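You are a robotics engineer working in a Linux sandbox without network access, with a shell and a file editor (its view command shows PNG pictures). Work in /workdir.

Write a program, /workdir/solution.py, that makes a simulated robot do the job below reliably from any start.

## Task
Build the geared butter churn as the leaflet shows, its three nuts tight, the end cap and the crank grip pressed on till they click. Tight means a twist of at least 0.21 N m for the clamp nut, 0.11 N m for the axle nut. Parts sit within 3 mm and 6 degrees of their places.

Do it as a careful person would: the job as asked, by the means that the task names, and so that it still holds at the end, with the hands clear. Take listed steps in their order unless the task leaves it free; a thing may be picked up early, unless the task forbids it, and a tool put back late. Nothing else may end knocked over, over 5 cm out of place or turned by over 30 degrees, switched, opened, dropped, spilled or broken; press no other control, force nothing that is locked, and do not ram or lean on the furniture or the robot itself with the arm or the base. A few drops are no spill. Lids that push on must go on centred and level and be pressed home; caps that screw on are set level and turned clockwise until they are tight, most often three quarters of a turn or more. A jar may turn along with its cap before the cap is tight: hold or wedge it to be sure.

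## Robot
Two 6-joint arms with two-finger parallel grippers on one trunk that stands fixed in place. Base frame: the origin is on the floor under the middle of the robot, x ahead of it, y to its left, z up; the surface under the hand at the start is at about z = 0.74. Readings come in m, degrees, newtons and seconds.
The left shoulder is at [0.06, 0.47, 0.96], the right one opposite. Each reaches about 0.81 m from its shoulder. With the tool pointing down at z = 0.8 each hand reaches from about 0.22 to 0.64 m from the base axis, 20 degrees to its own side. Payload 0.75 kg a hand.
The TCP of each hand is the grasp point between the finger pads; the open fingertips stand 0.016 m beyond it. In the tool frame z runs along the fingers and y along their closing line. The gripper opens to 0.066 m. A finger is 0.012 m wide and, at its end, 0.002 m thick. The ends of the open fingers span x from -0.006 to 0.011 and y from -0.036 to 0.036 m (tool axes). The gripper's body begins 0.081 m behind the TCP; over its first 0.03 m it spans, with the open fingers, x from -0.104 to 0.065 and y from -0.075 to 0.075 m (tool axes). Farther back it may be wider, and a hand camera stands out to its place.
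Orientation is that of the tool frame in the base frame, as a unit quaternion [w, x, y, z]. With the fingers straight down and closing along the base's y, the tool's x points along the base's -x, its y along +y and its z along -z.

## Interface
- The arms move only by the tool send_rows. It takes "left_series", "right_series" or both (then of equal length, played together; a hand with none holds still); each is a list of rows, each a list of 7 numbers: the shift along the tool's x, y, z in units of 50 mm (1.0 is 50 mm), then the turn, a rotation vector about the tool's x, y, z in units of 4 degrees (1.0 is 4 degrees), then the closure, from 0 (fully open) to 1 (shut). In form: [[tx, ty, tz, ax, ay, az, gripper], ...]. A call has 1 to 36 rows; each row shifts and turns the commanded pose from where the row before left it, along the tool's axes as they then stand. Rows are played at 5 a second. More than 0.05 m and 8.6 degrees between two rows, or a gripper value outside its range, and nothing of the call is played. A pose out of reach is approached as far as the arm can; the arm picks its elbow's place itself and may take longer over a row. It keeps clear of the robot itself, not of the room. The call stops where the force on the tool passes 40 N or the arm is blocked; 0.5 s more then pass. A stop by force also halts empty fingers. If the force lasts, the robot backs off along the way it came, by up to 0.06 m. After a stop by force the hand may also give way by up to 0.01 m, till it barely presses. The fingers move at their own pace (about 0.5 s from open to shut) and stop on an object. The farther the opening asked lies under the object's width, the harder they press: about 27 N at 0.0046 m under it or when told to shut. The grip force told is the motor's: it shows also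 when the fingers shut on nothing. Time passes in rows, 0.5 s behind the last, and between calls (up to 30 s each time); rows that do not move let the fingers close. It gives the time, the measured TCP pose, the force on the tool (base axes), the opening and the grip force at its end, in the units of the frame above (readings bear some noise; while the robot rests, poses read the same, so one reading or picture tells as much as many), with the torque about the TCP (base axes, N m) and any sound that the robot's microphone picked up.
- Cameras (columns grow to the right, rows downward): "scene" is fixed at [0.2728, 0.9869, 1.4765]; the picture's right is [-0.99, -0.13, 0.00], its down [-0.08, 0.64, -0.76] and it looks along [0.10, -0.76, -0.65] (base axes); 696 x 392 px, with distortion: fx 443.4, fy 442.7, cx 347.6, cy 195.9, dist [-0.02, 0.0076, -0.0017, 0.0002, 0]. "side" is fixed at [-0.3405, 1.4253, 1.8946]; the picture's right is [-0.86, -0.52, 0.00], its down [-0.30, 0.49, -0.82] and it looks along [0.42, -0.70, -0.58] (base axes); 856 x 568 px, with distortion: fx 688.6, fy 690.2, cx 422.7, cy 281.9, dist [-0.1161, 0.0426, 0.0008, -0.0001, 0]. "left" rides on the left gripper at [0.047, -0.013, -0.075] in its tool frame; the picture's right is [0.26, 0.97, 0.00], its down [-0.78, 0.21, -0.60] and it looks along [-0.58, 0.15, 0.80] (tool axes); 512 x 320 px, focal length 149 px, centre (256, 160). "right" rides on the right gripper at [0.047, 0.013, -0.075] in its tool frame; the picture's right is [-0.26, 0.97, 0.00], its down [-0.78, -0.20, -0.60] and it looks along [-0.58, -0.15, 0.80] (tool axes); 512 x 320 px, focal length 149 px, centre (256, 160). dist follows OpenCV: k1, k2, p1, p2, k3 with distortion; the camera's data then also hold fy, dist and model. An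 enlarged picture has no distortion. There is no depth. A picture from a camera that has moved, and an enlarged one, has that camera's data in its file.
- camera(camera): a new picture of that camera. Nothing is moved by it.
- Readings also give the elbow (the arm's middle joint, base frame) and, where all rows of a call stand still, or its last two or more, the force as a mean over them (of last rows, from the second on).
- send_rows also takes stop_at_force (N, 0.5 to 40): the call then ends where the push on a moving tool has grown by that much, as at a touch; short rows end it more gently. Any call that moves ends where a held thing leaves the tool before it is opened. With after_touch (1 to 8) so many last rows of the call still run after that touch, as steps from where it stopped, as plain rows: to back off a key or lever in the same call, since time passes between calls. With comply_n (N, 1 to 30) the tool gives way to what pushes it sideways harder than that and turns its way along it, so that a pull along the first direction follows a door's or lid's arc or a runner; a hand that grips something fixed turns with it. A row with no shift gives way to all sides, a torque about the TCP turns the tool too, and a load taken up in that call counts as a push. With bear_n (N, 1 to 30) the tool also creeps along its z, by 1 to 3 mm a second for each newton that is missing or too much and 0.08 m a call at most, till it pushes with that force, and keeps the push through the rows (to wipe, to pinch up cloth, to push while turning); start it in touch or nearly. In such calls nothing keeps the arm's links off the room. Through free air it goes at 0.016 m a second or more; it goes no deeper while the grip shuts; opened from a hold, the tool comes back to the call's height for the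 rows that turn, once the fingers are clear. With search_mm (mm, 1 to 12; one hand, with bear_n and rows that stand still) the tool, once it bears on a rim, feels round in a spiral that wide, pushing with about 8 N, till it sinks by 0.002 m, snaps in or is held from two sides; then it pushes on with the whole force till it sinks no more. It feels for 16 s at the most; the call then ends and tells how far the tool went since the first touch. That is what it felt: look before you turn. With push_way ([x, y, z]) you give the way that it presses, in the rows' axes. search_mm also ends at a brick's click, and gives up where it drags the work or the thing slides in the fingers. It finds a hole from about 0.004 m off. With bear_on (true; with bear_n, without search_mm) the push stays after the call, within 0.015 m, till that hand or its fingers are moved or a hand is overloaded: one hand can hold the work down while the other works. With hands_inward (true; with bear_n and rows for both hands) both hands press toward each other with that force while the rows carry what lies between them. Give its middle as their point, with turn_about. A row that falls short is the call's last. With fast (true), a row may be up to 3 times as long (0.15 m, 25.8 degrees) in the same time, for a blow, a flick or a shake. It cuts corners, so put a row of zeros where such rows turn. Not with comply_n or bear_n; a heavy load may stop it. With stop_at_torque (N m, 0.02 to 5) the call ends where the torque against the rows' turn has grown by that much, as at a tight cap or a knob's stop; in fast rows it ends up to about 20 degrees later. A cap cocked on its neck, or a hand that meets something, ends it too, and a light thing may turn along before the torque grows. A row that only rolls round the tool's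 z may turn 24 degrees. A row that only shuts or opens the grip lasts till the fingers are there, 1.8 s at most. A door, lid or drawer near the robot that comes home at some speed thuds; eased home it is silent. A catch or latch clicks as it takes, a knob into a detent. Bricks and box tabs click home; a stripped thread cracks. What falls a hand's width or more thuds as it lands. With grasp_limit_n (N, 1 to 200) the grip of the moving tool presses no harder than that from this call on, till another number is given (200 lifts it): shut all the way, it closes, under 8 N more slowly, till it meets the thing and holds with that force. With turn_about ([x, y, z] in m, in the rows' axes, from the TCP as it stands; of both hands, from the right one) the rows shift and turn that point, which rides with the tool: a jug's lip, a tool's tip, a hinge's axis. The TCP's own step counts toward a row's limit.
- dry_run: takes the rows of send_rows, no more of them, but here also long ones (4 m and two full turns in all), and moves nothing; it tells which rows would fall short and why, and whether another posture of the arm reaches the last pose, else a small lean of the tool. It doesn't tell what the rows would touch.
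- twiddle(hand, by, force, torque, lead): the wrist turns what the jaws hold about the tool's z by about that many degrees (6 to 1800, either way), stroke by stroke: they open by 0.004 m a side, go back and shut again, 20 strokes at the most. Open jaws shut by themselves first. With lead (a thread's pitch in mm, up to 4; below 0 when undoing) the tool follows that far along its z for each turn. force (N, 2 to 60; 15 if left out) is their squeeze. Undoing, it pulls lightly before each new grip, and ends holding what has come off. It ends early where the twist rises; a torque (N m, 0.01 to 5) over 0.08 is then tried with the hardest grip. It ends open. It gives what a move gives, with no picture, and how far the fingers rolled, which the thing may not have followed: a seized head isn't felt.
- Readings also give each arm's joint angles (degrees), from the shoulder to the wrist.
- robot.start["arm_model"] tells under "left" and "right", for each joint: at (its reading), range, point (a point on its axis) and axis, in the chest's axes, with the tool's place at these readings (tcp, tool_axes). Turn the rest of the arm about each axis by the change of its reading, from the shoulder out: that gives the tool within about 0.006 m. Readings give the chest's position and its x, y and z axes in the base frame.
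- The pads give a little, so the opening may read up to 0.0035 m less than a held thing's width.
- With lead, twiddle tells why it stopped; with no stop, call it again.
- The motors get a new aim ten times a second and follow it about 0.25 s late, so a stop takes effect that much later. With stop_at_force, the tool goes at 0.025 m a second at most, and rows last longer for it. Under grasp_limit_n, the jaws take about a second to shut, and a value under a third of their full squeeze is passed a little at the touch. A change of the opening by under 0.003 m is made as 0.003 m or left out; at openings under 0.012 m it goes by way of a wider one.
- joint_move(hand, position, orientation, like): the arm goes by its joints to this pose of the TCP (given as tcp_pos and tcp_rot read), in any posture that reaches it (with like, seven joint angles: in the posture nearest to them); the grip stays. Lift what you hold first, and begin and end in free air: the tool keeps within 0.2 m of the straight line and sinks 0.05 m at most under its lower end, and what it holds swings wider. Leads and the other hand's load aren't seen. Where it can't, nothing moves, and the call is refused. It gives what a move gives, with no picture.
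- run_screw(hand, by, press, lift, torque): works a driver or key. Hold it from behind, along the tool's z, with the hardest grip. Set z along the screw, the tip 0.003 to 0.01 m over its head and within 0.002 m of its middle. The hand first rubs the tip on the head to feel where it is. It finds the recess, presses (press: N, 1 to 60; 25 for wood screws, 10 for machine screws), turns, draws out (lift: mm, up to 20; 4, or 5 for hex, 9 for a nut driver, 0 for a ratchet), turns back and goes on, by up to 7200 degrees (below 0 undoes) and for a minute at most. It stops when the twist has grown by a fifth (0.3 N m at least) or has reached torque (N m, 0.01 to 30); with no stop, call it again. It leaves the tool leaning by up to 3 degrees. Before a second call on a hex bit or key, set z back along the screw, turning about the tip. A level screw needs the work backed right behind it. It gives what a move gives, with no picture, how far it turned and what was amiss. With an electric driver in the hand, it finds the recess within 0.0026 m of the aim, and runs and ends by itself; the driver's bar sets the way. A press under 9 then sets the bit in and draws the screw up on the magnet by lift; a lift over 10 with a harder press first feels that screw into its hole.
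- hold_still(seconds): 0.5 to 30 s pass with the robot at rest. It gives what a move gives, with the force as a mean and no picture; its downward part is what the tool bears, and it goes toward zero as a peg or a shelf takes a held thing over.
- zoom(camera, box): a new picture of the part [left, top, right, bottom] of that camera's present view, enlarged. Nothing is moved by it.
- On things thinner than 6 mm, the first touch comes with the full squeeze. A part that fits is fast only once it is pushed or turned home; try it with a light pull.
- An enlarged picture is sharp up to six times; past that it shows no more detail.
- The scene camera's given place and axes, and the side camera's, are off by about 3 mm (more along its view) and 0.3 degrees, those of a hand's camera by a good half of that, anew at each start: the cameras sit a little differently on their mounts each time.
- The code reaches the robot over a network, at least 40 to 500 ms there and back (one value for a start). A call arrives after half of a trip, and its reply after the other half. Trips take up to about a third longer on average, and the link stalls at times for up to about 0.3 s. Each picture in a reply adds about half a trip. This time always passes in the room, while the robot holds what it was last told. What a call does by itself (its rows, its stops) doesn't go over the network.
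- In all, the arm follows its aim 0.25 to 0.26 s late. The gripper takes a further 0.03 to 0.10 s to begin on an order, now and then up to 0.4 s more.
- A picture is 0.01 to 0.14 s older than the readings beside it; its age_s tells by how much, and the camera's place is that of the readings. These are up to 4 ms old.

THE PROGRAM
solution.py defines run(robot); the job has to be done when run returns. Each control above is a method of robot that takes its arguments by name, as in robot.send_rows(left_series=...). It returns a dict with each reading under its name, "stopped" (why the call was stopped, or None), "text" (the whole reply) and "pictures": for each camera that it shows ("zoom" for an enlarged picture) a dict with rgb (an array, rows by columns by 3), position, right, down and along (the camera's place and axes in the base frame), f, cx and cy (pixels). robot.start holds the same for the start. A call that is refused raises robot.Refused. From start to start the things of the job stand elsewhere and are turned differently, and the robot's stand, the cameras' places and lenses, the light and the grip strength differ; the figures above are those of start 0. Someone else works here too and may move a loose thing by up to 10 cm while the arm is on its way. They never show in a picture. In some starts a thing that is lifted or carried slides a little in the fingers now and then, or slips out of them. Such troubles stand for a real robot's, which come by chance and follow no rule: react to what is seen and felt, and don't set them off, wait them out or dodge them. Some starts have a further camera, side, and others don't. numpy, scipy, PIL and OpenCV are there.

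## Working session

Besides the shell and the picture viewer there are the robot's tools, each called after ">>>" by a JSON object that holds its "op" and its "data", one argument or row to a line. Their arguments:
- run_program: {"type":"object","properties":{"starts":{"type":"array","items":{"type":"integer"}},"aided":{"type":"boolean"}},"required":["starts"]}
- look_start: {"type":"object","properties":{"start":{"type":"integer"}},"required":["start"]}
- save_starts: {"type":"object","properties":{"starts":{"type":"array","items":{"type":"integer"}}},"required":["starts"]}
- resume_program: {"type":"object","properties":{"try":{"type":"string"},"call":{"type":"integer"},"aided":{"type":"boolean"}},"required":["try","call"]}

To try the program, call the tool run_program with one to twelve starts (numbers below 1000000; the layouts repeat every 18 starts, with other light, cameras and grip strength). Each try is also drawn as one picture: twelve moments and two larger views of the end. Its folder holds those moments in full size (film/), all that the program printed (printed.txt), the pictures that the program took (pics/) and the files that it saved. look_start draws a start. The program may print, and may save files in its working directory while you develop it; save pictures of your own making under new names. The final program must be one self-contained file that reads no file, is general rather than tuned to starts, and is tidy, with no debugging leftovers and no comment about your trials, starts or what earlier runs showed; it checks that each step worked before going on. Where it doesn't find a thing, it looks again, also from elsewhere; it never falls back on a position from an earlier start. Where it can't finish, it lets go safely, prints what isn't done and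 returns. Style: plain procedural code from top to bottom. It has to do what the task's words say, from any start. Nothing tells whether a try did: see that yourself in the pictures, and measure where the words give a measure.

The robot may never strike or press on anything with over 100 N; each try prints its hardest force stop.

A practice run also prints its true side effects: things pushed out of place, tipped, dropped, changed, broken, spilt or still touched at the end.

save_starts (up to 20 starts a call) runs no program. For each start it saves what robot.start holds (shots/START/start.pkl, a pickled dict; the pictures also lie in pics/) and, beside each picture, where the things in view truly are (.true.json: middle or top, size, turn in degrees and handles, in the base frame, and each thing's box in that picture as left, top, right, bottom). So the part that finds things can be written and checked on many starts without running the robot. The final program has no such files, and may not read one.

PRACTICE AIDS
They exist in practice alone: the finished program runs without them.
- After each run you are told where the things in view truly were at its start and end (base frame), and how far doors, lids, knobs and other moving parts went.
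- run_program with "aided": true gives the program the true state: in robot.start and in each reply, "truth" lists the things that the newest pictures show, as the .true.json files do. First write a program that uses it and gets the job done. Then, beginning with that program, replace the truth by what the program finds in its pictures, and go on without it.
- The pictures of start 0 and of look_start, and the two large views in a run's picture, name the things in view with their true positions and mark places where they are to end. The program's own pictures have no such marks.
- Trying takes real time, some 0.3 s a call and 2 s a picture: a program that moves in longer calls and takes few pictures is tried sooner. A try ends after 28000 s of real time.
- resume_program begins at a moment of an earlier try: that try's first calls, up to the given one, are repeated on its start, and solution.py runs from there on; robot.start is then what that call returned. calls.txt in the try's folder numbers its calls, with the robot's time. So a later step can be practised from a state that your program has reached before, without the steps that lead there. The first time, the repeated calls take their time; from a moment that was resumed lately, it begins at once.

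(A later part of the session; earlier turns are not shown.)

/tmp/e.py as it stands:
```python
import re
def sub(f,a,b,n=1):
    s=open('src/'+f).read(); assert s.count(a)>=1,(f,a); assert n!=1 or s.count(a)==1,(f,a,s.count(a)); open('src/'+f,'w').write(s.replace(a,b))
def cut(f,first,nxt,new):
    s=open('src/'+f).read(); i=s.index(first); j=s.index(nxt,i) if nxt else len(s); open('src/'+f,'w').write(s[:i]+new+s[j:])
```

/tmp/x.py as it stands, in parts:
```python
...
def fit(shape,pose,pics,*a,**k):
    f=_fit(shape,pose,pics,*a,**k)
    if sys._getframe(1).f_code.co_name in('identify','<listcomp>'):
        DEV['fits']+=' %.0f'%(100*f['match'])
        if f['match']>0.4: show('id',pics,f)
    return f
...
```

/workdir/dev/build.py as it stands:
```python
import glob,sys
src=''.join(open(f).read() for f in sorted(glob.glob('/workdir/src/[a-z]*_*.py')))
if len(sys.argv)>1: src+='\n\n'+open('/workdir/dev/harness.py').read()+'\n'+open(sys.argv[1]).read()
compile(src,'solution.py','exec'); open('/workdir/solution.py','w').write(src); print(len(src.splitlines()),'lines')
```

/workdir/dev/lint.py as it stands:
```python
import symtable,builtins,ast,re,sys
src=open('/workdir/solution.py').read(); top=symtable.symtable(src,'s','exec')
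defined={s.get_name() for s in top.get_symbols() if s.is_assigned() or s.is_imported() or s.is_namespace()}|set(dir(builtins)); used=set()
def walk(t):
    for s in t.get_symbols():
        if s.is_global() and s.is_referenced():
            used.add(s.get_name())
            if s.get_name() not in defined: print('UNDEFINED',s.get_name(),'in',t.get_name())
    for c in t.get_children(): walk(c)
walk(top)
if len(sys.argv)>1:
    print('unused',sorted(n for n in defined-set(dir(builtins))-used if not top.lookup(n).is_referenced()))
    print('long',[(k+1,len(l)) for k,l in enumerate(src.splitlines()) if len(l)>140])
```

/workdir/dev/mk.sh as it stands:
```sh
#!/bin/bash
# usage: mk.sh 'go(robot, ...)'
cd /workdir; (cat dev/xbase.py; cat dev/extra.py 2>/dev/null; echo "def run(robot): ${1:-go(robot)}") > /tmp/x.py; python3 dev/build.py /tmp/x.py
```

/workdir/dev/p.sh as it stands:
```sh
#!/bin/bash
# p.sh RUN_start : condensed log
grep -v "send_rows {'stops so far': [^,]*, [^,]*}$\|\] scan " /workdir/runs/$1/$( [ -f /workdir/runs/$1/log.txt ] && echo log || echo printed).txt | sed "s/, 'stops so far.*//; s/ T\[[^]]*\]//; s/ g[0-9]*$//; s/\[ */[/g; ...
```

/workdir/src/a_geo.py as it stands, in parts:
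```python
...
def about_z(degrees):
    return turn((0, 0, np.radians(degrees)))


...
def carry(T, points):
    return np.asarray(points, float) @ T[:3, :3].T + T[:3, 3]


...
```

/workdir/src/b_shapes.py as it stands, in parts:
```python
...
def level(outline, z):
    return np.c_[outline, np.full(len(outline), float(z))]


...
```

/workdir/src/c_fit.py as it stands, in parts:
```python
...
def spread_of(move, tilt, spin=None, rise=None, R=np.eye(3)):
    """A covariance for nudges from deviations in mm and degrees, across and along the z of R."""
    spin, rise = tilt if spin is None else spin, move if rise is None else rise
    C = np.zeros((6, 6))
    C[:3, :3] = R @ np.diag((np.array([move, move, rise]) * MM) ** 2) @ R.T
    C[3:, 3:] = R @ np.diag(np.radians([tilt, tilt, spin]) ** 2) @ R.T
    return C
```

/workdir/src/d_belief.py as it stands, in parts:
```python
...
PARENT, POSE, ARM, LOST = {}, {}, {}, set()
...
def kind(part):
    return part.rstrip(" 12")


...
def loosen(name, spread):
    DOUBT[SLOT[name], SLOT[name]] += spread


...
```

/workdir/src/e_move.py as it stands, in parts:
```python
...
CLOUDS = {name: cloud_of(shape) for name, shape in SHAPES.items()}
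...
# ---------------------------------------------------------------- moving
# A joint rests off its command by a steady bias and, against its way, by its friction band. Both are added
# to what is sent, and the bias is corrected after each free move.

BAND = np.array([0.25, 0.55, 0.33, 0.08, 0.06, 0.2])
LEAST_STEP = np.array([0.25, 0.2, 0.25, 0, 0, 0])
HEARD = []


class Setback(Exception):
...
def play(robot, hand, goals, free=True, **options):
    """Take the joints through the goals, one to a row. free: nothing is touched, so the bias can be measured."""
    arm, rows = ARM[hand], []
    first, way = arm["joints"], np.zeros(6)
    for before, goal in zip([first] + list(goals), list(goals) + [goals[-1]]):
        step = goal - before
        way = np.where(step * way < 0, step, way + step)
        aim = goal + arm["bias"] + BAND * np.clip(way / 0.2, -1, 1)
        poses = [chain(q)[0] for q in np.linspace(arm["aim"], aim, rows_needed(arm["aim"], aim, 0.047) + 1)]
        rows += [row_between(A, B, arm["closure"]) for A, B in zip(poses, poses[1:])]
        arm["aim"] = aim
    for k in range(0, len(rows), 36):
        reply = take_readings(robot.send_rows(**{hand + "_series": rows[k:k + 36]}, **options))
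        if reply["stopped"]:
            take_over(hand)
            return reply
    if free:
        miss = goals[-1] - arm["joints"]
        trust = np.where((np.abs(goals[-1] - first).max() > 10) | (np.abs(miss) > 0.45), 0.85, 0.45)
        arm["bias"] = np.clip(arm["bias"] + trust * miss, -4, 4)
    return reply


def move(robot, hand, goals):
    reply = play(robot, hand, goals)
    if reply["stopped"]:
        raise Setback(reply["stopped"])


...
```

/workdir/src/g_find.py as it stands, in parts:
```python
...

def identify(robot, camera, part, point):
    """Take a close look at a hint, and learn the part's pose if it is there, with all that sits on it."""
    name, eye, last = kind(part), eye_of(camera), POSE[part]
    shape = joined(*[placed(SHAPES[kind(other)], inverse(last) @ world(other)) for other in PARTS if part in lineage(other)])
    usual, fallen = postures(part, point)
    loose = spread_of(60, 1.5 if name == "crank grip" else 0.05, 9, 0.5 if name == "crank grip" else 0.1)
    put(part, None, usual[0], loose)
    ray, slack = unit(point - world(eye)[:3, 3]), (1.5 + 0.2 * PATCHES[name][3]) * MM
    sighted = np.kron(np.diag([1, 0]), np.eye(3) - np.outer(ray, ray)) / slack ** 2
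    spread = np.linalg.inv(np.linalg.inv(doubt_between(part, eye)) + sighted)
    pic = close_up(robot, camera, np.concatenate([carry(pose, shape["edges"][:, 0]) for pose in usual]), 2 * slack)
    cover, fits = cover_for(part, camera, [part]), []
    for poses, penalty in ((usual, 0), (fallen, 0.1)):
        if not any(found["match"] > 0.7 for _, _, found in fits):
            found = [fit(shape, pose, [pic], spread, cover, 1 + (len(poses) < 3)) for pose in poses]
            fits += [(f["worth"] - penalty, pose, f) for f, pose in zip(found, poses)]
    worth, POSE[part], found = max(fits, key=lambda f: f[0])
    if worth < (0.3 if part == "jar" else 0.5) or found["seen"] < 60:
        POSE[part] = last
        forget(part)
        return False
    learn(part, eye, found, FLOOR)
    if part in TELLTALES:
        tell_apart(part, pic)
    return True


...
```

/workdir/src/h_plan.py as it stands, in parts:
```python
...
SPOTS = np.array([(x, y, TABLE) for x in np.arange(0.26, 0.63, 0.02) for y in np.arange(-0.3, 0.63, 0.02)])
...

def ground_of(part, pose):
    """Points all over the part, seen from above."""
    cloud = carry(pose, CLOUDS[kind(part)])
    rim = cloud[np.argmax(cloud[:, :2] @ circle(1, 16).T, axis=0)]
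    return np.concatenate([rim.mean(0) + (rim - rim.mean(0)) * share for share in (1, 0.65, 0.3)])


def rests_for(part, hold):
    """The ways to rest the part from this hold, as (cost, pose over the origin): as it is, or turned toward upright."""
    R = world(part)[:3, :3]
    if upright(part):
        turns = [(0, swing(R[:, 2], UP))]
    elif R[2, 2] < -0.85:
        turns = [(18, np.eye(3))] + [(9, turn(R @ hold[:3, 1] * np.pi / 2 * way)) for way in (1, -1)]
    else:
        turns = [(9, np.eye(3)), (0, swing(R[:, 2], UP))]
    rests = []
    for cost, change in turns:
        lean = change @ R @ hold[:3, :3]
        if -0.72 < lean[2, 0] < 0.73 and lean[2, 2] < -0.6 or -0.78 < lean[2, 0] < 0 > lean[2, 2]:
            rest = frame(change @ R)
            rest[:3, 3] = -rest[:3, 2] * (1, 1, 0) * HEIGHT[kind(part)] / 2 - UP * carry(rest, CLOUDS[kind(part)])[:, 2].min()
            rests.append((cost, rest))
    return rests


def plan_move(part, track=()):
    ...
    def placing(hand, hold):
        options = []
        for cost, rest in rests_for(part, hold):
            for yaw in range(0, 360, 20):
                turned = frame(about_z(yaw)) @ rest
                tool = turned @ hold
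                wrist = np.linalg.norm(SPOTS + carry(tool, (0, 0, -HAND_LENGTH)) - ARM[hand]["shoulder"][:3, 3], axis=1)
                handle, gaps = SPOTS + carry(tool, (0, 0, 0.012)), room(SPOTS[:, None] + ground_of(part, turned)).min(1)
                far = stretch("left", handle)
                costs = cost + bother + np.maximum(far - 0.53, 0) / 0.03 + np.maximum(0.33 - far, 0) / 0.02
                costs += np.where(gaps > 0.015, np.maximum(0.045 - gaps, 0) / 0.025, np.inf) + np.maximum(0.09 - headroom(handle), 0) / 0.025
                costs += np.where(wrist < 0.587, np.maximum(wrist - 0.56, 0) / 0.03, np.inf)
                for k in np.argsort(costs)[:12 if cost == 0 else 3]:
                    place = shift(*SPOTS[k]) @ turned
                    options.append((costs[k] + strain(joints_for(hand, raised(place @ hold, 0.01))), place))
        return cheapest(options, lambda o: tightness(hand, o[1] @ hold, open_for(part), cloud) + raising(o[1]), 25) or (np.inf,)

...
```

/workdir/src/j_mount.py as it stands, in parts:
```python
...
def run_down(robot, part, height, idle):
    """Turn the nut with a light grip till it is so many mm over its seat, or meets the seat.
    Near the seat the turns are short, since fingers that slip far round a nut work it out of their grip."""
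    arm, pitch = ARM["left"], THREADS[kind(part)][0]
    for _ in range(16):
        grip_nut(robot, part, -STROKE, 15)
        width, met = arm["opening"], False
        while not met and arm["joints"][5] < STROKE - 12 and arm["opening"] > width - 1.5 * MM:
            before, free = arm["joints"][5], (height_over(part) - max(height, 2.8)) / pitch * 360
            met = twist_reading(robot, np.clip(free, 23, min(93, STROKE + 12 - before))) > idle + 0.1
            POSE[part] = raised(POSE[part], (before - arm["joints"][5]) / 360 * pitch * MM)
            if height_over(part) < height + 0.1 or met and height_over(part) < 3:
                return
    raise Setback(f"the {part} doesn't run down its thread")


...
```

```bash
cd /workdir; python3 - <<'E'
exec(open('/tmp/e.py').read())
sub('e_move.py','''# A joint rests off its command by a steady bias and, against its way, by its friction band. Both are added
# to what is sent, and the bias is corrected after each free move.

BAND = np.array([0.25, 0.55, 0.33, 0.08, 0.06, 0.2])
''','''# A joint rests off its command by a steady bias and, against its way, by its friction band. Both are added
# to what is sent, and the bias is corrected after each free move. Rows are steps from a command that can't be
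# read, so a miss too large for a bias means that the command is elsewhere than was thought.

BAND = np.array([0.25, 0.55, 0.33, 0.08, 0.06, 0.2])
MOST_BIAS = np.array([0.7, 1.8, 1.8, 1.2, 1.2, 0.7])
END_STOPS = np.array([[-173, -102, 12, -173, -103, -173], [173, 69.8, 175, 173, 124, 173]])
''')
sub('e_move.py','''        aim = goal + arm["bias"] + BAND * np.clip(way / 0.2, -1, 1)
''','''        lead = arm["bias"] + BAND * np.clip(way / 0.2, -1, 1)
        aim = np.clip(goal + lead, *END_STOPS)
''')
sub('e_move.py','''        miss = goals[-1] - arm["joints"]
''','''        miss = aim - lead - arm["joints"]
''')
sub('e_move.py','''        arm["bias"] = np.clip(arm["bias"] + trust * miss, -4, 4)
''','''        bias = arm["bias"] + trust * miss
        arm["bias"] = np.clip(bias, -MOST_BIAS, MOST_BIAS)
        arm["aim"] = aim + arm["bias"] - bias
''')
cut('h_plan.py','def ground_of','def rests_for','''def ground_of(part, pose):
    """Points all over the part, seen from above."""
    cloud = carry(pose, CLOUDS[kind(part)])[:, :2]
    points = np.concatenate([cloud.mean(0) + (cloud - cloud.mean(0)) * share for share in (1, 0.7, 0.4, 0.1)])
    return level(points[np.unique(np.round(points / 0.008), axis=0, return_index=True)[1]], 0)


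''')
sub('h_plan.py','''        for cost, rest in rests_for(part, hold):
            for yaw''','''        for cost, rest in rests_for(part, hold):
            ground = ground_of(part, rest)
            for yaw''')
sub('h_plan.py','room(SPOTS[:, None] + ground_of(part, turned)).min(1)','room(SPOTS[:, None] + ground @ about_z(yaw).T).min(1)')
E
cat src/c_fit.py | sed -n 1,240p
```

```text
# ---------------------------------------------------------------- fitting shapes to pictures

TONES = np.array([[1 / 3, 1 / 3, 1 / 3], [1.6, -1.6, 0], [0, -1.6, 1.6]])
TINTS = np.zeros((10, 2))
TINTS[[BLUE, WOOD, ORANGE, BRASS, GREEN, RED]] = (-0.51, 0.57), (0.26, -0.33), (1.05, -0.36), (0.35, -1.15), (-0.9, -0.53), (1.2, 0)

NOTHING = np.zeros((0, 3, 3))
NO_FIT = {"match": 0.0, "worth": -1.0, "seen": 0.0, "information": np.zeros((6, 6)), "views": []}


def project(pic, points):
    c = (np.atleast_2d(points) - pic["T"][:3, 3]) @ pic["T"][:3, :3]
    depth = np.maximum(c[:, 2], 1e-4)
    x, y = c[:, 0] / depth, c[:, 1] / depth
    if pic["dist"] is not None:
        k1, k2, p1, p2, k3 = pic["dist"]
        r = np.minimum(x * x + y * y, 2.0)
        g = 1 + k1 * r + k2 * r * r + k3 * r ** 3
        x, y = x * g + 2 * p1 * x * y + p2 * (r + 2 * x * x), y * g + p1 * (r + 2 * y * y) + 2 * p2 * x * y
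    return np.c_[pic["f"] * x + pic["cx"], pic["fy"] * y + pic["cy"]]


def in_view(pic, points, margin=2.0):
    uv = project(pic, points)
    height, width = pic["rgb"].shape[:2]
    ahead = (np.atleast_2d(points) - pic["T"][:3, 3]) @ pic["T"][:3, 2] > 0.01
    return ahead & (uv.min(1) > margin) & (uv[:, 0] < width - 1 - margin) & (uv[:, 1] < height - 1 - margin)


def as_picture(raw):
    """A picture as the robot gives it, with its camera's pose as a matrix."""
    u, _, v = np.linalg.svd(np.array([raw["right"], raw["down"], raw["along"]], float).T)
    return {"rgb": np.asarray(raw["rgb"]), "T": frame(u @ v, raw["position"]), "dist": raw.get("dist"),
            "f": raw["f"], "fy": raw.get("fy", raw["f"]), "cx": raw["cx"] - 0.5, "cy": raw["cy"] - 0.5, "slopes": {}}


def slopes(pic, blur):
    """Steps of brightness, redness and blueness to the right and downward, as shares of the light there."""
    if blur not in pic["slopes"]:
        rgb = pic["rgb"].astype(np.float32) + 14
        soft = cv2.GaussianBlur(rgb, (0, 0), blur)
        light = cv2.blur(cv2.blur(soft, (int(2 * blur) * 2 + 7,) * 2), (7, 7))
        gain = 2.5 * np.hypot(blur, 0.9) / 8
        pic["slopes"][blur] = [cv2.transform(cv2.Sobel(soft, -1, k, 1 - k) / light, TONES * gain) for k in (1, 0)]
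    return pic["slopes"][blur]


def sample(image, uv):
    flat = uv.reshape(-1, 2).astype(np.float32)
    count = len(flat)
    flat = np.concatenate([flat, np.zeros((-count % 512, 2), np.float32)]).reshape(-1, 512, 2)
    values = cv2.remap(image, flat, None, cv2.INTER_LINEAR, borderMode=cv2.BORDER_REPLICATE)
    return values.reshape((-1,) + image.shape[2:])[:count].reshape(uv.shape[:-1] + image.shape[2:])


def hidden(eye, points, tris):
    """Which of the points lie behind one of the triangles, seen from the eye."""
    rays, corners = points - eye, tris - eye
    ahead = unit(rays.mean(0))
    corners = corners[np.einsum("ij,ij->i", np.cross(corners[:, 0], corners[:, 1]), corners[:, 2]) < 0]
    across = unit(np.cross(ahead, np.eye(3)[np.argmin(np.abs(ahead))]))
    axes = np.array([across, np.cross(ahead, across), ahead]).T
    p, c = rays @ axes, corners @ axes
    keep = c[:, :, 2].max(1) > 1e-3
    corners, c = corners[keep], c[keep]
    p, c = p[:, :2] / np.maximum(p[:, 2:], 1e-6), c[:, :, :2] / np.maximum(c[:, :, 2:], 1e-6)
    low, high = c.min(1), c.max(1)
    keep = (low < p.max(0)).all(1) & (high > p.min(0)).all(1)
    corners, low, high = corners[keep], low[keep], high[keep]
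    i, j = np.nonzero((p[:, :1] > low[:, 0]) & (p[:, :1] < high[:, 0]) & (p[:, 1:] > low[:, 1]) & (p[:, 1:] < high[:, 1]))
    walls = np.cross(corners, np.roll(corners, -1, axis=1))
    inside = (np.einsum("nkj,nj->nk", walls[j], rays[i]) <= 0).all(1)
    i, j = i[inside], j[inside]
    normal = walls[j].sum(1)
    share = np.einsum("nj,nj->n", normal, corners[j, 0]) / np.minimum(np.einsum("nj,nj->n", normal, rays[i]), -1e-15)
    result = np.zeros(len(points), bool)
    result[i[(1 - share) * np.linalg.norm(rays[i], axis=1) > 0.8 * MM]] = True
    return result


def outline(shape, pose, pic, cover=NOTHING, count=500):
    """Points along the edges of the shape that the picture should show, in the shape's own axes."""
    back = inverse(pose)
    eye = carry(back, pic["T"][:3, 3])
    edges = shape["edges"]
    facing = np.einsum("nkj,nj->nk", edges[:, 2:], unit(eye - edges[:, :2].mean(1)))
    rim = facing[:, 0] * facing[:, 1] < 0
    chosen = np.flatnonzero((rim | shape["sharp"] & (facing.min(1) > 0.1)) & (shape["strength"] > 0))
    ends = carry(pose, edges[chosen, :2].reshape(-1, 3))
    uv = np.clip(project(pic, ends), -300, 1200).reshape(-1, 2, 2)
    shown = in_view(pic, ends, -300).reshape(-1, 2).any(1)
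    total = np.cumsum(np.linalg.norm(uv[:, 1] - uv[:, 0], axis=1) * shown)
    if not len(total) or total[-1] < 20:
        return None
    spacing = max(total[-1] / (1.6 * count), 1.5)
    marks = np.arange(spacing / 2, total[-1], spacing)
    k = np.searchsorted(total, marks)
    before = np.r_[0, total][k]
    share = ((marks - before) / (total[k] - before))[:, None]
    e = chosen[k]
    points = edges[e, 0] * (1 - share) + edges[e, 1] * share
    keep = in_view(pic, carry(pose, points), 4)
    if keep.sum() < 8:
        return None
    points, e = points[keep], e[keep]
    outward = unit(edges[e, 2] + edges[e, 3])
    keep = ~hidden(eye, points + outward * 0.15 * MM, shape["tris"])
    cover = carry(back, cover)
    keep &= ~hidden(eye, points, cover)
    if keep.sum() < 8:
        return None
    points, outward, e = points[keep], outward[keep], e[keep]
    beside = points + outward * 2.5 * np.linalg.norm(points - eye, axis=1, keepdims=True) / pic["f"]
    outer = rim[e] & ~hidden(eye, eye + 3 * (beside - eye), shape["tris"])
    on_bare_table = outer & ~hidden(eye, eye + 3 * (beside - eye), cover)
    colour = shape["colour"][e]
    return {"pic": pic, "points": points, "along": unit(edges[e, 1] - edges[e, 0]), "outward": outward, "edge": e,
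            "tint": unit(TINTS[colour]) * on_bare_table[:, None], "faint": np.where(colour == GLASS, 0.04, 0.1), "spacing": spacing,
            "weight": np.where(outer, 1.0, 0.5) * shape["strength"][e]}


def on_picture(marks, pose):
    """Where the outline's points fall in their picture, and the direction out of the shape there."""
    pic = marks["pic"]
    uv = project(pic, carry(pose, marks["points"]))
    along = unit(project(pic, carry(pose, marks["points"] + marks["along"] * 1e-5)) - uv)
    out = project(pic, carry(pose, marks["points"] + marks["outward"] * 1e-5)) - uv
    normal = along[:, ::-1] * (1, -1)
    return uv, normal * np.where((normal * out).sum(1) < 0, -1, 1)[:, None]


def likeness(marks, spots, normal, blur):
    """How much each of a point's spots looks like its edge (1 at most), and the size of the step there."""
    right, down = (sample(s, spots) for s in slopes(marks["pic"], blur))
    nx, ny = normal.astype(np.float32).T[:, :, None, None]
    across, along = right * nx + down * ny, down * nx - right * ny
    power, stray = np.einsum("nkj,nkj->nk", across, across), np.einsum("nkj,nkj->nk", along, along)
    step = np.sqrt(power)
    fall = -np.einsum("nkj,nj->nk", across[:, :, 1:], marks["tint"])
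    wrong = marks["tint"].any(1)[:, None] * (1 - np.clip(fall / (0.3 * step + 0.02), 0, 1))
    return (power - stray) / (power + stray + marks["faint"][:, None] ** 2) * (1 - 0.7 * wrong), step


def rates(marks, pose, normal):
    """Pixels along each normal for each of the six ways of nudging the pose."""
    pic = marks["pic"]
    world = carry(pose, marks["points"])
    c = (world - pic["T"][:3, 3]) @ pic["T"][:3, :3]
    ray = np.c_[normal, -(normal * c[:, :2]).sum(1) / c[:, 2]] * pic["f"] / c[:, 2:] @ pic["T"][:3, :3].T
    return np.c_[ray, np.cross(world - pose[:3, 3], ray)]


def nearest_edges(marks, pose, reach):
    """For each point the offset in pixels to the best edge within reach, and how plain that edge is."""
    uv, normal = on_picture(marks, pose)
    offsets = np.linspace(-reach - 1, reach + 1, int(min(4 * reach + 5, 41)))
    plain, strength = likeness(marks, uv[:, None] + normal[:, None] * offsets[:, None], normal, 0.7)
    peak = (strength[:, 1:-1] >= strength[:, :-2]) & (strength[:, 1:-1] > strength[:, 2:])
    plain = np.maximum(plain[:, 1:-1], 0)
    best = np.argmax(peak * plain * strength[:, 1:-1] ** 0.3 * np.exp(-0.7 * (offsets[1:-1] / reach) ** 2), axis=1)
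    rows = np.arange(len(uv))
    a, b, c = (strength[rows, best + k] for k in range(3))
    fine = np.clip(0.5 * (a - c) / np.minimum(a - 2 * b + c, -1e-9), -0.5, 0.5) * (offsets[1] - offsets[0])
    return uv, normal, offsets[best + 1] + fine, plain[rows, best] * peak[rows, best]


def refine(shape, pose, pics, spread, expected, cover=NOTHING, reaches=(4, 3, 2, 1.5, 1.5)):
    """Draw the pose to the nearest edges. spread: covariance of the pose about what is expected."""
    prior = np.linalg.inv(spread)
    views, drawn = [], None
    for reach in reaches:
        if drawn is None or norm(gap(drawn, pose) * (1, 1, 1, 0.03, 0.03, 0.03)) > 1.0 * MM:
            views, drawn = [v for v in (outline(shape, pose, p, cover) for p in pics) if v], pose
        if not views:
            return dict(NO_FIT, pose=pose)
        found = [nearest_edges(v, pose, reach) for v in views]
        J = np.concatenate([rates(v, pose, f[1]) for v, f in zip(views, found)])
        offset = np.concatenate([f[2] for f in found])
        plain = np.concatenate([f[3] for f in found])
        weight = np.concatenate([v["weight"] * min(v["spacing"] / 12, 1.0) for v in views])
        pull, step = gap(pose, expected), np.zeros(6)
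        for width in (1.0, 0.7, 0.5, 0.4):
            w = weight * plain / (1 + ((offset - J @ step) / (reach * width)) ** 2) ** 2 / max(0.25 * reach, 0.5) ** 2
            information = J.T @ (J * w[:, None])
            step = np.linalg.solve(information + prior, J.T @ (w * offset) + prior @ pull)
        pose = nudge(pose, step)
    match = float((weight * plain * np.exp(-((offset - J @ step) / 1.2) ** 2)).sum() / weight.sum())
    surprise = float((pull - step) @ prior @ (pull - step))
    return {"pose": pose, "match": match, "worth": match - 0.004 * surprise, "information": information, "views": views,
            "seen": sum(len(v["points"]) * v["spacing"] for v in views)}


def seek(shape, pose, pic, spread, cover, count):
    """The best few poses on a grid along the ways in which the spread moves the outline most."""
    marks = outline(shape, pose, pic, cover, 140)
    if marks is None:
        return []
    uv, normal = on_picture(marks, pose)
    root = np.linalg.cholesky(spread)
    moves = np.stack([rates(marks, pose, normal * 0 + way) @ root for way in np.eye(2)], 1)
    across = np.einsum("nk,nkj->nj", normal, moves)
    squares, ways = np.linalg.eigh(across.T @ across / len(uv))
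    sizes, pitch = np.sqrt(np.maximum(squares, 1e-9)), 2.0
    while np.prod(2 * np.round(3.2 * sizes / pitch - 0.3) + 1) > 2500:
        pitch *= 1.1
    ends = np.round(3.2 * sizes / pitch - 0.3)
    nodes = np.stack(np.meshgrid(*[np.arange(-n, n + 1) for n in ends]), -1).reshape(-1, 6)
    nodes = nodes[np.linalg.norm(nodes * pitch / sizes, axis=1) < 3.8]
    steps = nodes * pitch / sizes @ ways.T
    spots = uv[:, None] + np.einsum("nkj,mj->nmk", moves, steps, optimize=True)
    score = marks["weight"] @ likeness(marks, spots, normal, float(round(0.7 * pitch)))[0] / marks["weight"].sum()
    score -= 0.004 * (steps ** 2).sum(1)
    poses, top = [], score.max()
    while len(poses) < count and score.max() >= top - 0.15:
        best = np.argmax(score)
        poses.append(nudge(pose, root @ steps[best]))
        score[np.abs(nodes - nodes[best]).max(1) <= 1] = -9
    if pitch < 2.7:
        return poses
    narrow = root @ ways * np.minimum(0.45 * pitch / sizes, 1)
    return [p for coarse in poses for p in seek(shape, coarse, pic, narrow @ narrow.T, cover, 1)]


def fit(shape, pose, pics, spread, cover=NOTHING, count=3):
    """The pose near the given one at which the shape suits the pictures best."""
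    fits = [refine(shape, first, pics, spread, pose, cover) for first in seek(shape, pose, pics[0], spread, cover, count)]
    return max(fits + [dict(NO_FIT, pose=pose)], key=lambda f: f["worth"])


def spread_of(move, tilt, spin=None, rise=None, R=np.eye(3)):
    """A covariance for nudges from deviations in mm and degrees, across and along the z of R."""
    spin, rise = tilt if spin is None else spin, move if rise is None else rise
    C = np.zeros((6, 6))
    C[:3, :3] = R @ np.diag((np.array([move, move, rise]) * MM) ** 2) @ R.T
    C[3:, 3:] = R @ np.diag(np.radians([tilt, tilt, spin]) ** 2) @ R.T
    return C
```

```bash
cd /workdir; python3 - <<'E'
exec(open('/tmp/e.py').read())
sub('g_find.py','''    worth, POSE[part], found = max(fits, key=lambda f: f[0])
    if worth < (0.3 if part == "jar" else 0.5) or found["seen"] < 60:
''','''    worth, POSE[part], found = max(fits, key=lambda f: f[0])
    least = 0.3 if part == "jar" else 0.5
    if least / 2 < worth < least and kind(part) in LEANERS:
        loosen(part, LEANING)
        found = fit(shape, POSE[part], [pic], spread + LEANING, cover)
        worth = found["worth"] - 0.05
    if worth < least or found["seen"] < 60:
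''')
sub('g_find.py','''def identify(robot, camera, part, point):''','''LEANERS = ("gear plate", "seal ring", "large gear", "paddle")
LEANING = spread_of(0, 6, 0, 4)


def identify(robot, camera, part, point):''')
sub('g_find.py','''    """Take a close look at a hint, and learn the part's pose if it is there, with all that sits on it."""''','''    """Take a close look at a hint, and learn the part's pose if it is there, with all that sits on it.
    A wide part may rest askew on a small one."""''')
E
dev/mk.sh; ls runs/035_start29/pics | sed -n 1,400p | grep "^22[5-9]\|^24[12]\|^26[01]"; cat runs/035_start29/pics/$(ls runs/035_start29/pics | grep "^227.*json") | head -c 600
```

```text
2277 lines
229_zoom.json
229_zoom.png
260_scene.json
260_scene.png
261_zoom.json
261_zoom.pngcat: runs/035_start29/pics/: Is a directory
```

```bash
cd /workdir; ls runs/035_start29/pics | grep png | tr '\n' ' ' | cut -c1-1500; sed -n 226,262p runs/035_start29/calls.txt | grep -v send_rows | tr '\n' ';'; cat runs/035_start29/pics/229_zoom.json | tr -d ' \n' | head -c 500
```

```text
000_left.png 000_right.png 000_scene.png 000_side.png 001_scene.png 002_zoom.png 003_zoom.png 004_zoom.png 006_zoom.png 007_zoom.png 008_zoom.png 009_zoom.png 010_zoom.png 011_zoom.png 012_zoom.png 014_zoom.png 015_zoom.png 016_zoom.png 018_zoom.png 019_zoom.png 020_zoom.png 021_zoom.png 023_zoom.png 024_zoom.png 025_side.png 027_zoom.png 028_zoom.png 029_zoom.png 030_zoom.png 032_zoom.png 037_left.png 038_zoom.png 041_left.png 042_zoom.png 044_zoom.png 045_zoom.png 046_zoom.png 047_zoom.png 048_zoom.png 049_left.png 055_right.png 056_zoom.png 058_right.png 059_zoom.png 061_zoom.png 062_zoom.png 064_zoom.png 065_zoom.png 066_zoom.png 067_zoom.png 068_zoom.png 069_zoom.png 070_zoom.png 071_right.png 077_zoom.png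 080_zoom.png 083_zoom.png 085_left.png 113_zoom.png 116_zoom.png 119_zoom.png 128_zoom.png 130_zoom.png 131_zoom.png 134_zoom.png 135_zoom.png 150_zoom.png 153_zoom.png 155_zoom.png 162_zoom.png 164_zoom.png 165_zoom.png 166_zoom.png 169_zoom.png 170_zoom.png 171_zoom.png 191_zoom.png 194_zoom.png 197_zoom.png 208_zoom.png 210_zoom.png 211_zoom.png 212_zoom.png 214_zoom.png 215_zoom.png 216_zoom.png 229_zoom.png 234_zoom.png 236_zoom.png 246_zoom.png 248_zoom.png 256_zoom.png 260_scene.png 261_zoom.png 262_side.png 263_zoom.png 264_zoom.png 269_zoom.png 270_zoom.png 271_zoom.png 272_zoom.png 273_zoom.png 274_zoom.png 275_zoom.png 276_left.png 277_zoom.png 278_scene.png 279_zoom.png 280_side.png 281_zoom.png 282_zoom.png 287_zoom.png 288_zoom.png 289_zoom.png 290_zoom.p
226 306.6 s camera;227 307.1 s zoom;228 311.7 s camera;229 312.3 s zoom;230 317.9 s zoom;234 335.7 s zoom;235 336.1 s zoom;236 336.6 s zoom;237 337.0 s zoom;238 337.4 s zoom;239 337.8 s zoom;240 338.2 s zoom;241 338.6 s camera;242 339.1 s zoom;243 342.2 s camera;244 342.6 s zoom;245 347.0 s camera;246 347.5 s zoom;247 352.6 s zoom;251 368.2 s zoom;252 368.7 s zoom;253 369.0 s zoom;254 369.5 s zoom;255 369.9 s zoom;256 370.3 s zoom;257 370.7 s zoom;258 371.1 s zoom;259 371.5 s zoom;260 371.9 s camera;261 372.3 s zoom;262 375.8 s camera;{"position":[0.5232,0.2147,0.9748],"right":[-0.9387,0.3429,0.0353],"down":[0.2847,0.7133,0.6404],"along":[0.1944,0.6112,-0.7672],"f":347.1,"cx":136.7,"cy":255.6,"age_s":0.028}
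```

```bash
cd /workdir; dev/mk.sh 'go(robot, f="/workdir/runs/035_start29/cp/rec222.pkl", last=4, mend=True)'
```

```text
2277 lines
```

>>> {"op": "resume_program", "data": {
  "try": "035_start29",
  "call": 222,
  "aided": true
}}

```text
start 29: the program ran to its end; ended at 360 s after 36 calls; force stops 0; side effects: none; picture: runs/036_start29/film.png
truly, at the start (base frame, m): churn stand middle [0.576, 0.087, 0.814], turned -96.0 degrees; churn jar middle [0.358, 0.401, 0.795], turned -71.0 degrees; churn paddle middle [0.622, 0.362, 0.816], turned -86.0 degrees; seal ring middle [0.325, 0.235, 0.746], turned -75.0 degrees; gear plate middle [0.531, -0.152, 0.771], turned -75.0 degrees; shaft bush middle [0.41, -0.072, 0.748], turned 26.0 degrees; small gear middle [0.456, 0.062, 0.749], turned 108.0 degrees; large gear middle [0.283, -0.045, 0.754], turned 168.0 degrees; clamp nut middle [0.267, 0.037, 0.748], turned 37.0 degrees; clamp nut middle [0.394, 0.038, 0.748], turned 116.0 degrees; axle nut middle [0.598, -0.354, 0.748], turned 156.0 degrees; end cap middle [0.334, 0.101, 0.747], turned -112.0 degrees; crank grip middle [0.363, -0.199, 0.751], turned -109.0 degrees
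truly, at the end (base frame, m): churn stand middle [0.5, 0.29, 0.814], turned -66.0 degrees; churn jar middle [0.5, 0.29, 0.809], turned -82.0 degrees; churn paddle middle [0.5, 0.289, 0.836], turned -97.0 degrees; seal ring middle [0.5, 0.289, 0.862], turned 43.0 degrees; gear plate middle [0.493, 0.287, 0.892], turned 114.0 degrees; shaft bush middle [0.41, -0.072, 0.748], turned 26.0 degrees; small gear middle [0.456, 0.062, 0.749], turned 108.0 degrees; large gear middle [0.283, -0.045, 0.754], turned 168.0 degrees; clamp nut middle [0.267, 0.037, 0.748], turned 37.0 degrees; clamp nut middle [0.394, 0.038, 0.748], turned 116.0 degrees; axle nut middle [0.598, -0.354, 0.748], turned 156.0 degrees; end cap middle [0.332, 0.1, 0.747], turned -112.0 degrees; crank grip middle [0.363, -0.199, 0.751], turned -109.0 degrees
real 334;
```

View /workdir/runs/035_start32/film.png

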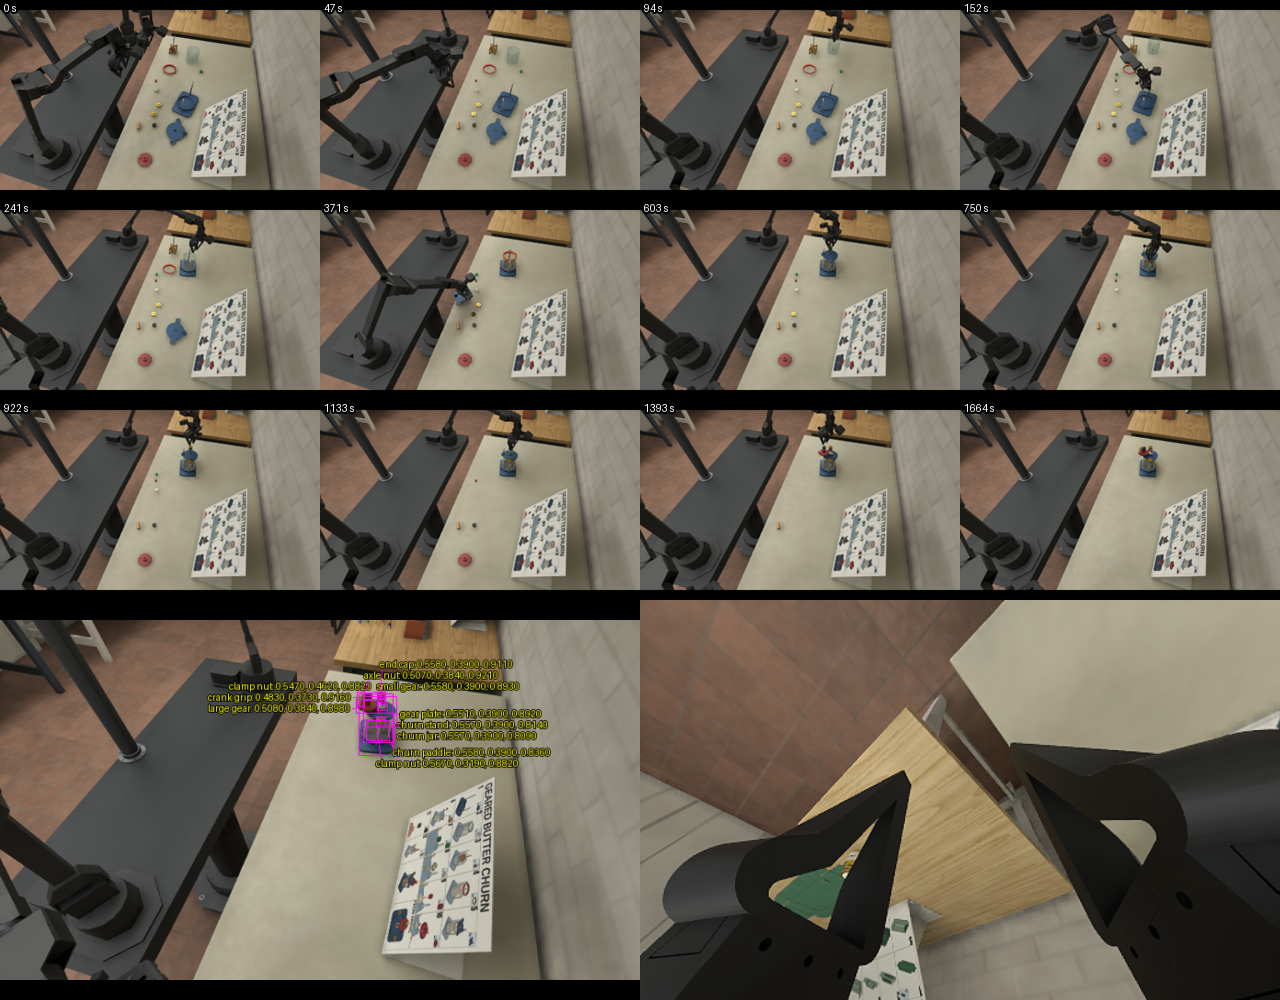

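```bash
cd /workdir; ls runs/035_start32/film; for r in 28 30 31 32 33; do dev/p.sh 035_start$r 200 | grep "seated.*nut\|snap\|run down" | sed 's/ err.*//; s/\[[0-9]* [0-9]*s\]//' | tr '\n' '|' | sed 's/seated//g; s/clamp nut /cn/g; s/run down/rd/g; s/send_rows {.heard.: .snap.}/SNAP/g'; echo; done
```

```text
00_0s.png
01_47s.png
02_94s.png
03_152s.png
04_241s.png
05_371s.png
06_603s.png
07_750s.png
08_922s.png
09_1133s.png
10_1393s.png
11_1664s.png
  cn1 [0.4 0.6 8.5] 0.2 deg| rd cn1 2.6 idle 0.07|  cn2 [0.2 0.4 8.3] 0.1 deg| rd cn2 1.5 idle 0.08| rd cn1 1.5 idle 0.07|15 19 21 15 18 25 24 28 19 22 30 25 25 28 31 25 28 34 30 9 31 31 25 30 38 28 33 33 33 28 39 32 35 32 40 37   cn1 [-0.3 -0. 1.4] 0.2 deg| rd cn2 1.9 idle 0.07|25 46 51   cn2 [-0.6 0.2 1.7] 0.3 deg| SNAP|  axle nut [0.2 -0. 7. ] 0.1 deg| rd axle nut 1.3 idle 0.07|17 19 11 13 9 22 26 26   axle nut [-0.3 -0.3 1.3] 0.2 deg| SNAP|
  cn1 [-0.3 0. 8.5] 0.1 deg| rd cn1 2.6 idle 0.07|  cn2 [-0.3 0.2 8.5] 0.2 deg| rd cn2 1.7 idle 0.08| rd cn1 1.8 idle 0.07|18 23 22 24 19 21 25 24 29 30 26 26 30 27 32 28 27 35 32 29 34 30 32 34 29 38 33 32 35 33 31 39 35   cn1 [-0. 0.2 1.9] 0.2 deg| rd cn2 2.0 idle 0.08|33 34 34 37 38 41   cn2 [0.2 -0.3 1.9] 0.4 deg| SNAP|  axle nut [-0.4 0.4 7. ] 0.1 deg| rd axle nut 1.3 idle 0.07|24 21 20 17 21 18 18 16 13 15 16 16 13 22 20 27 24   axle nut [-0.2 0.4 1.3] 0.2 deg| SNAP|
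  cn1 [-0.1 0.2 8.2] 0.1 deg| rd cn1 2.6 idle 0.10|  cn2 [-0.2 -0.5 8.4] 0.3 deg| rd cn2 1.8 idle 0.10| rd cn1 1.6 idle 0.10|32 29 28 34 33 35 32 33 33 36 40 31 35 41 37 36 41 37 37 42 39 38 42 40 42 41 42 42   cn1 [0.2 -0.2 1.6] 0.4 deg| rd cn2 1.5 idle 0.09|18 18 44 45   cn2 [0.4 0.2 1.5] 0.1 deg| SNAP|  axle nut [0.2 0.1 6.9] 0.1 deg| rd axle nut 1.4 idle 0.11|26 29 35   axle nut [-0.1 0.5 1.3] 0.1 deg| SNAP|
  cn1 [-0.1 0.3 8.2] 0.1 deg| rd cn1 2.6 idle 0.09|  cn2 [0.1 0.4 8.3] 0.2 deg| rd cn2 1.4 idle 0.09| rd cn1 1.6 idle 0.10|23 26 28 27 31 30 31 30 30 37 35 33 40 32 30 37 40 41 39 39 34 28 21 8 30 41 38   cn1 [-0.2 -0.4 1.6] 0.1 deg| rd cn2 0.8 idle 0.10|10 41 47   cn2 [-0.4 -0.3 0.8] 0.4 deg| SNAP|  axle nut [-0. 0.2 7. ] 0.1 deg| rd axle nut 1.7 idle 0.09|25 21 27 24 20 23 25 18 21 21 26 17 17 19 14 19 16 24 27 30   axle nut [-0.2 0. 1.6] 0.2 deg| SNAP|
  cn1 [-0.4 -0.2 8.4] 0.0 deg| rd cn1 2.5 idle 0.08|  cn2 [-0.3 -0.2 8.7] 0.3 deg| rd cn2 1.9 idle 0.10| rd cn1 1.8 idle 0.11|18 24 36 30 34 39 37 37 37 39 35 37 41 40 39 43 40 38 42 43   cn1 [0.2 -0.2 1.8] 0.4 deg| rd cn2 1.6 idle 0.07|12 26 44 43   cn2 [0. 0.3 1.6] 0.1 deg| SNAP|  axle nut [0.1 0. 7.1] 0.2 deg| rd axle nut 1.5 idle 0.08|19 27 29   axle nut [-0. 0.3 1.4] 0.2 deg| SNAP|
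```

```bash
cd /workdir; dev/mk.sh; python3 dev/lint.py; timeout 500 python3 dev/fake.py 6 | tail -3
```

```text
2277 lines
real 16; 
```

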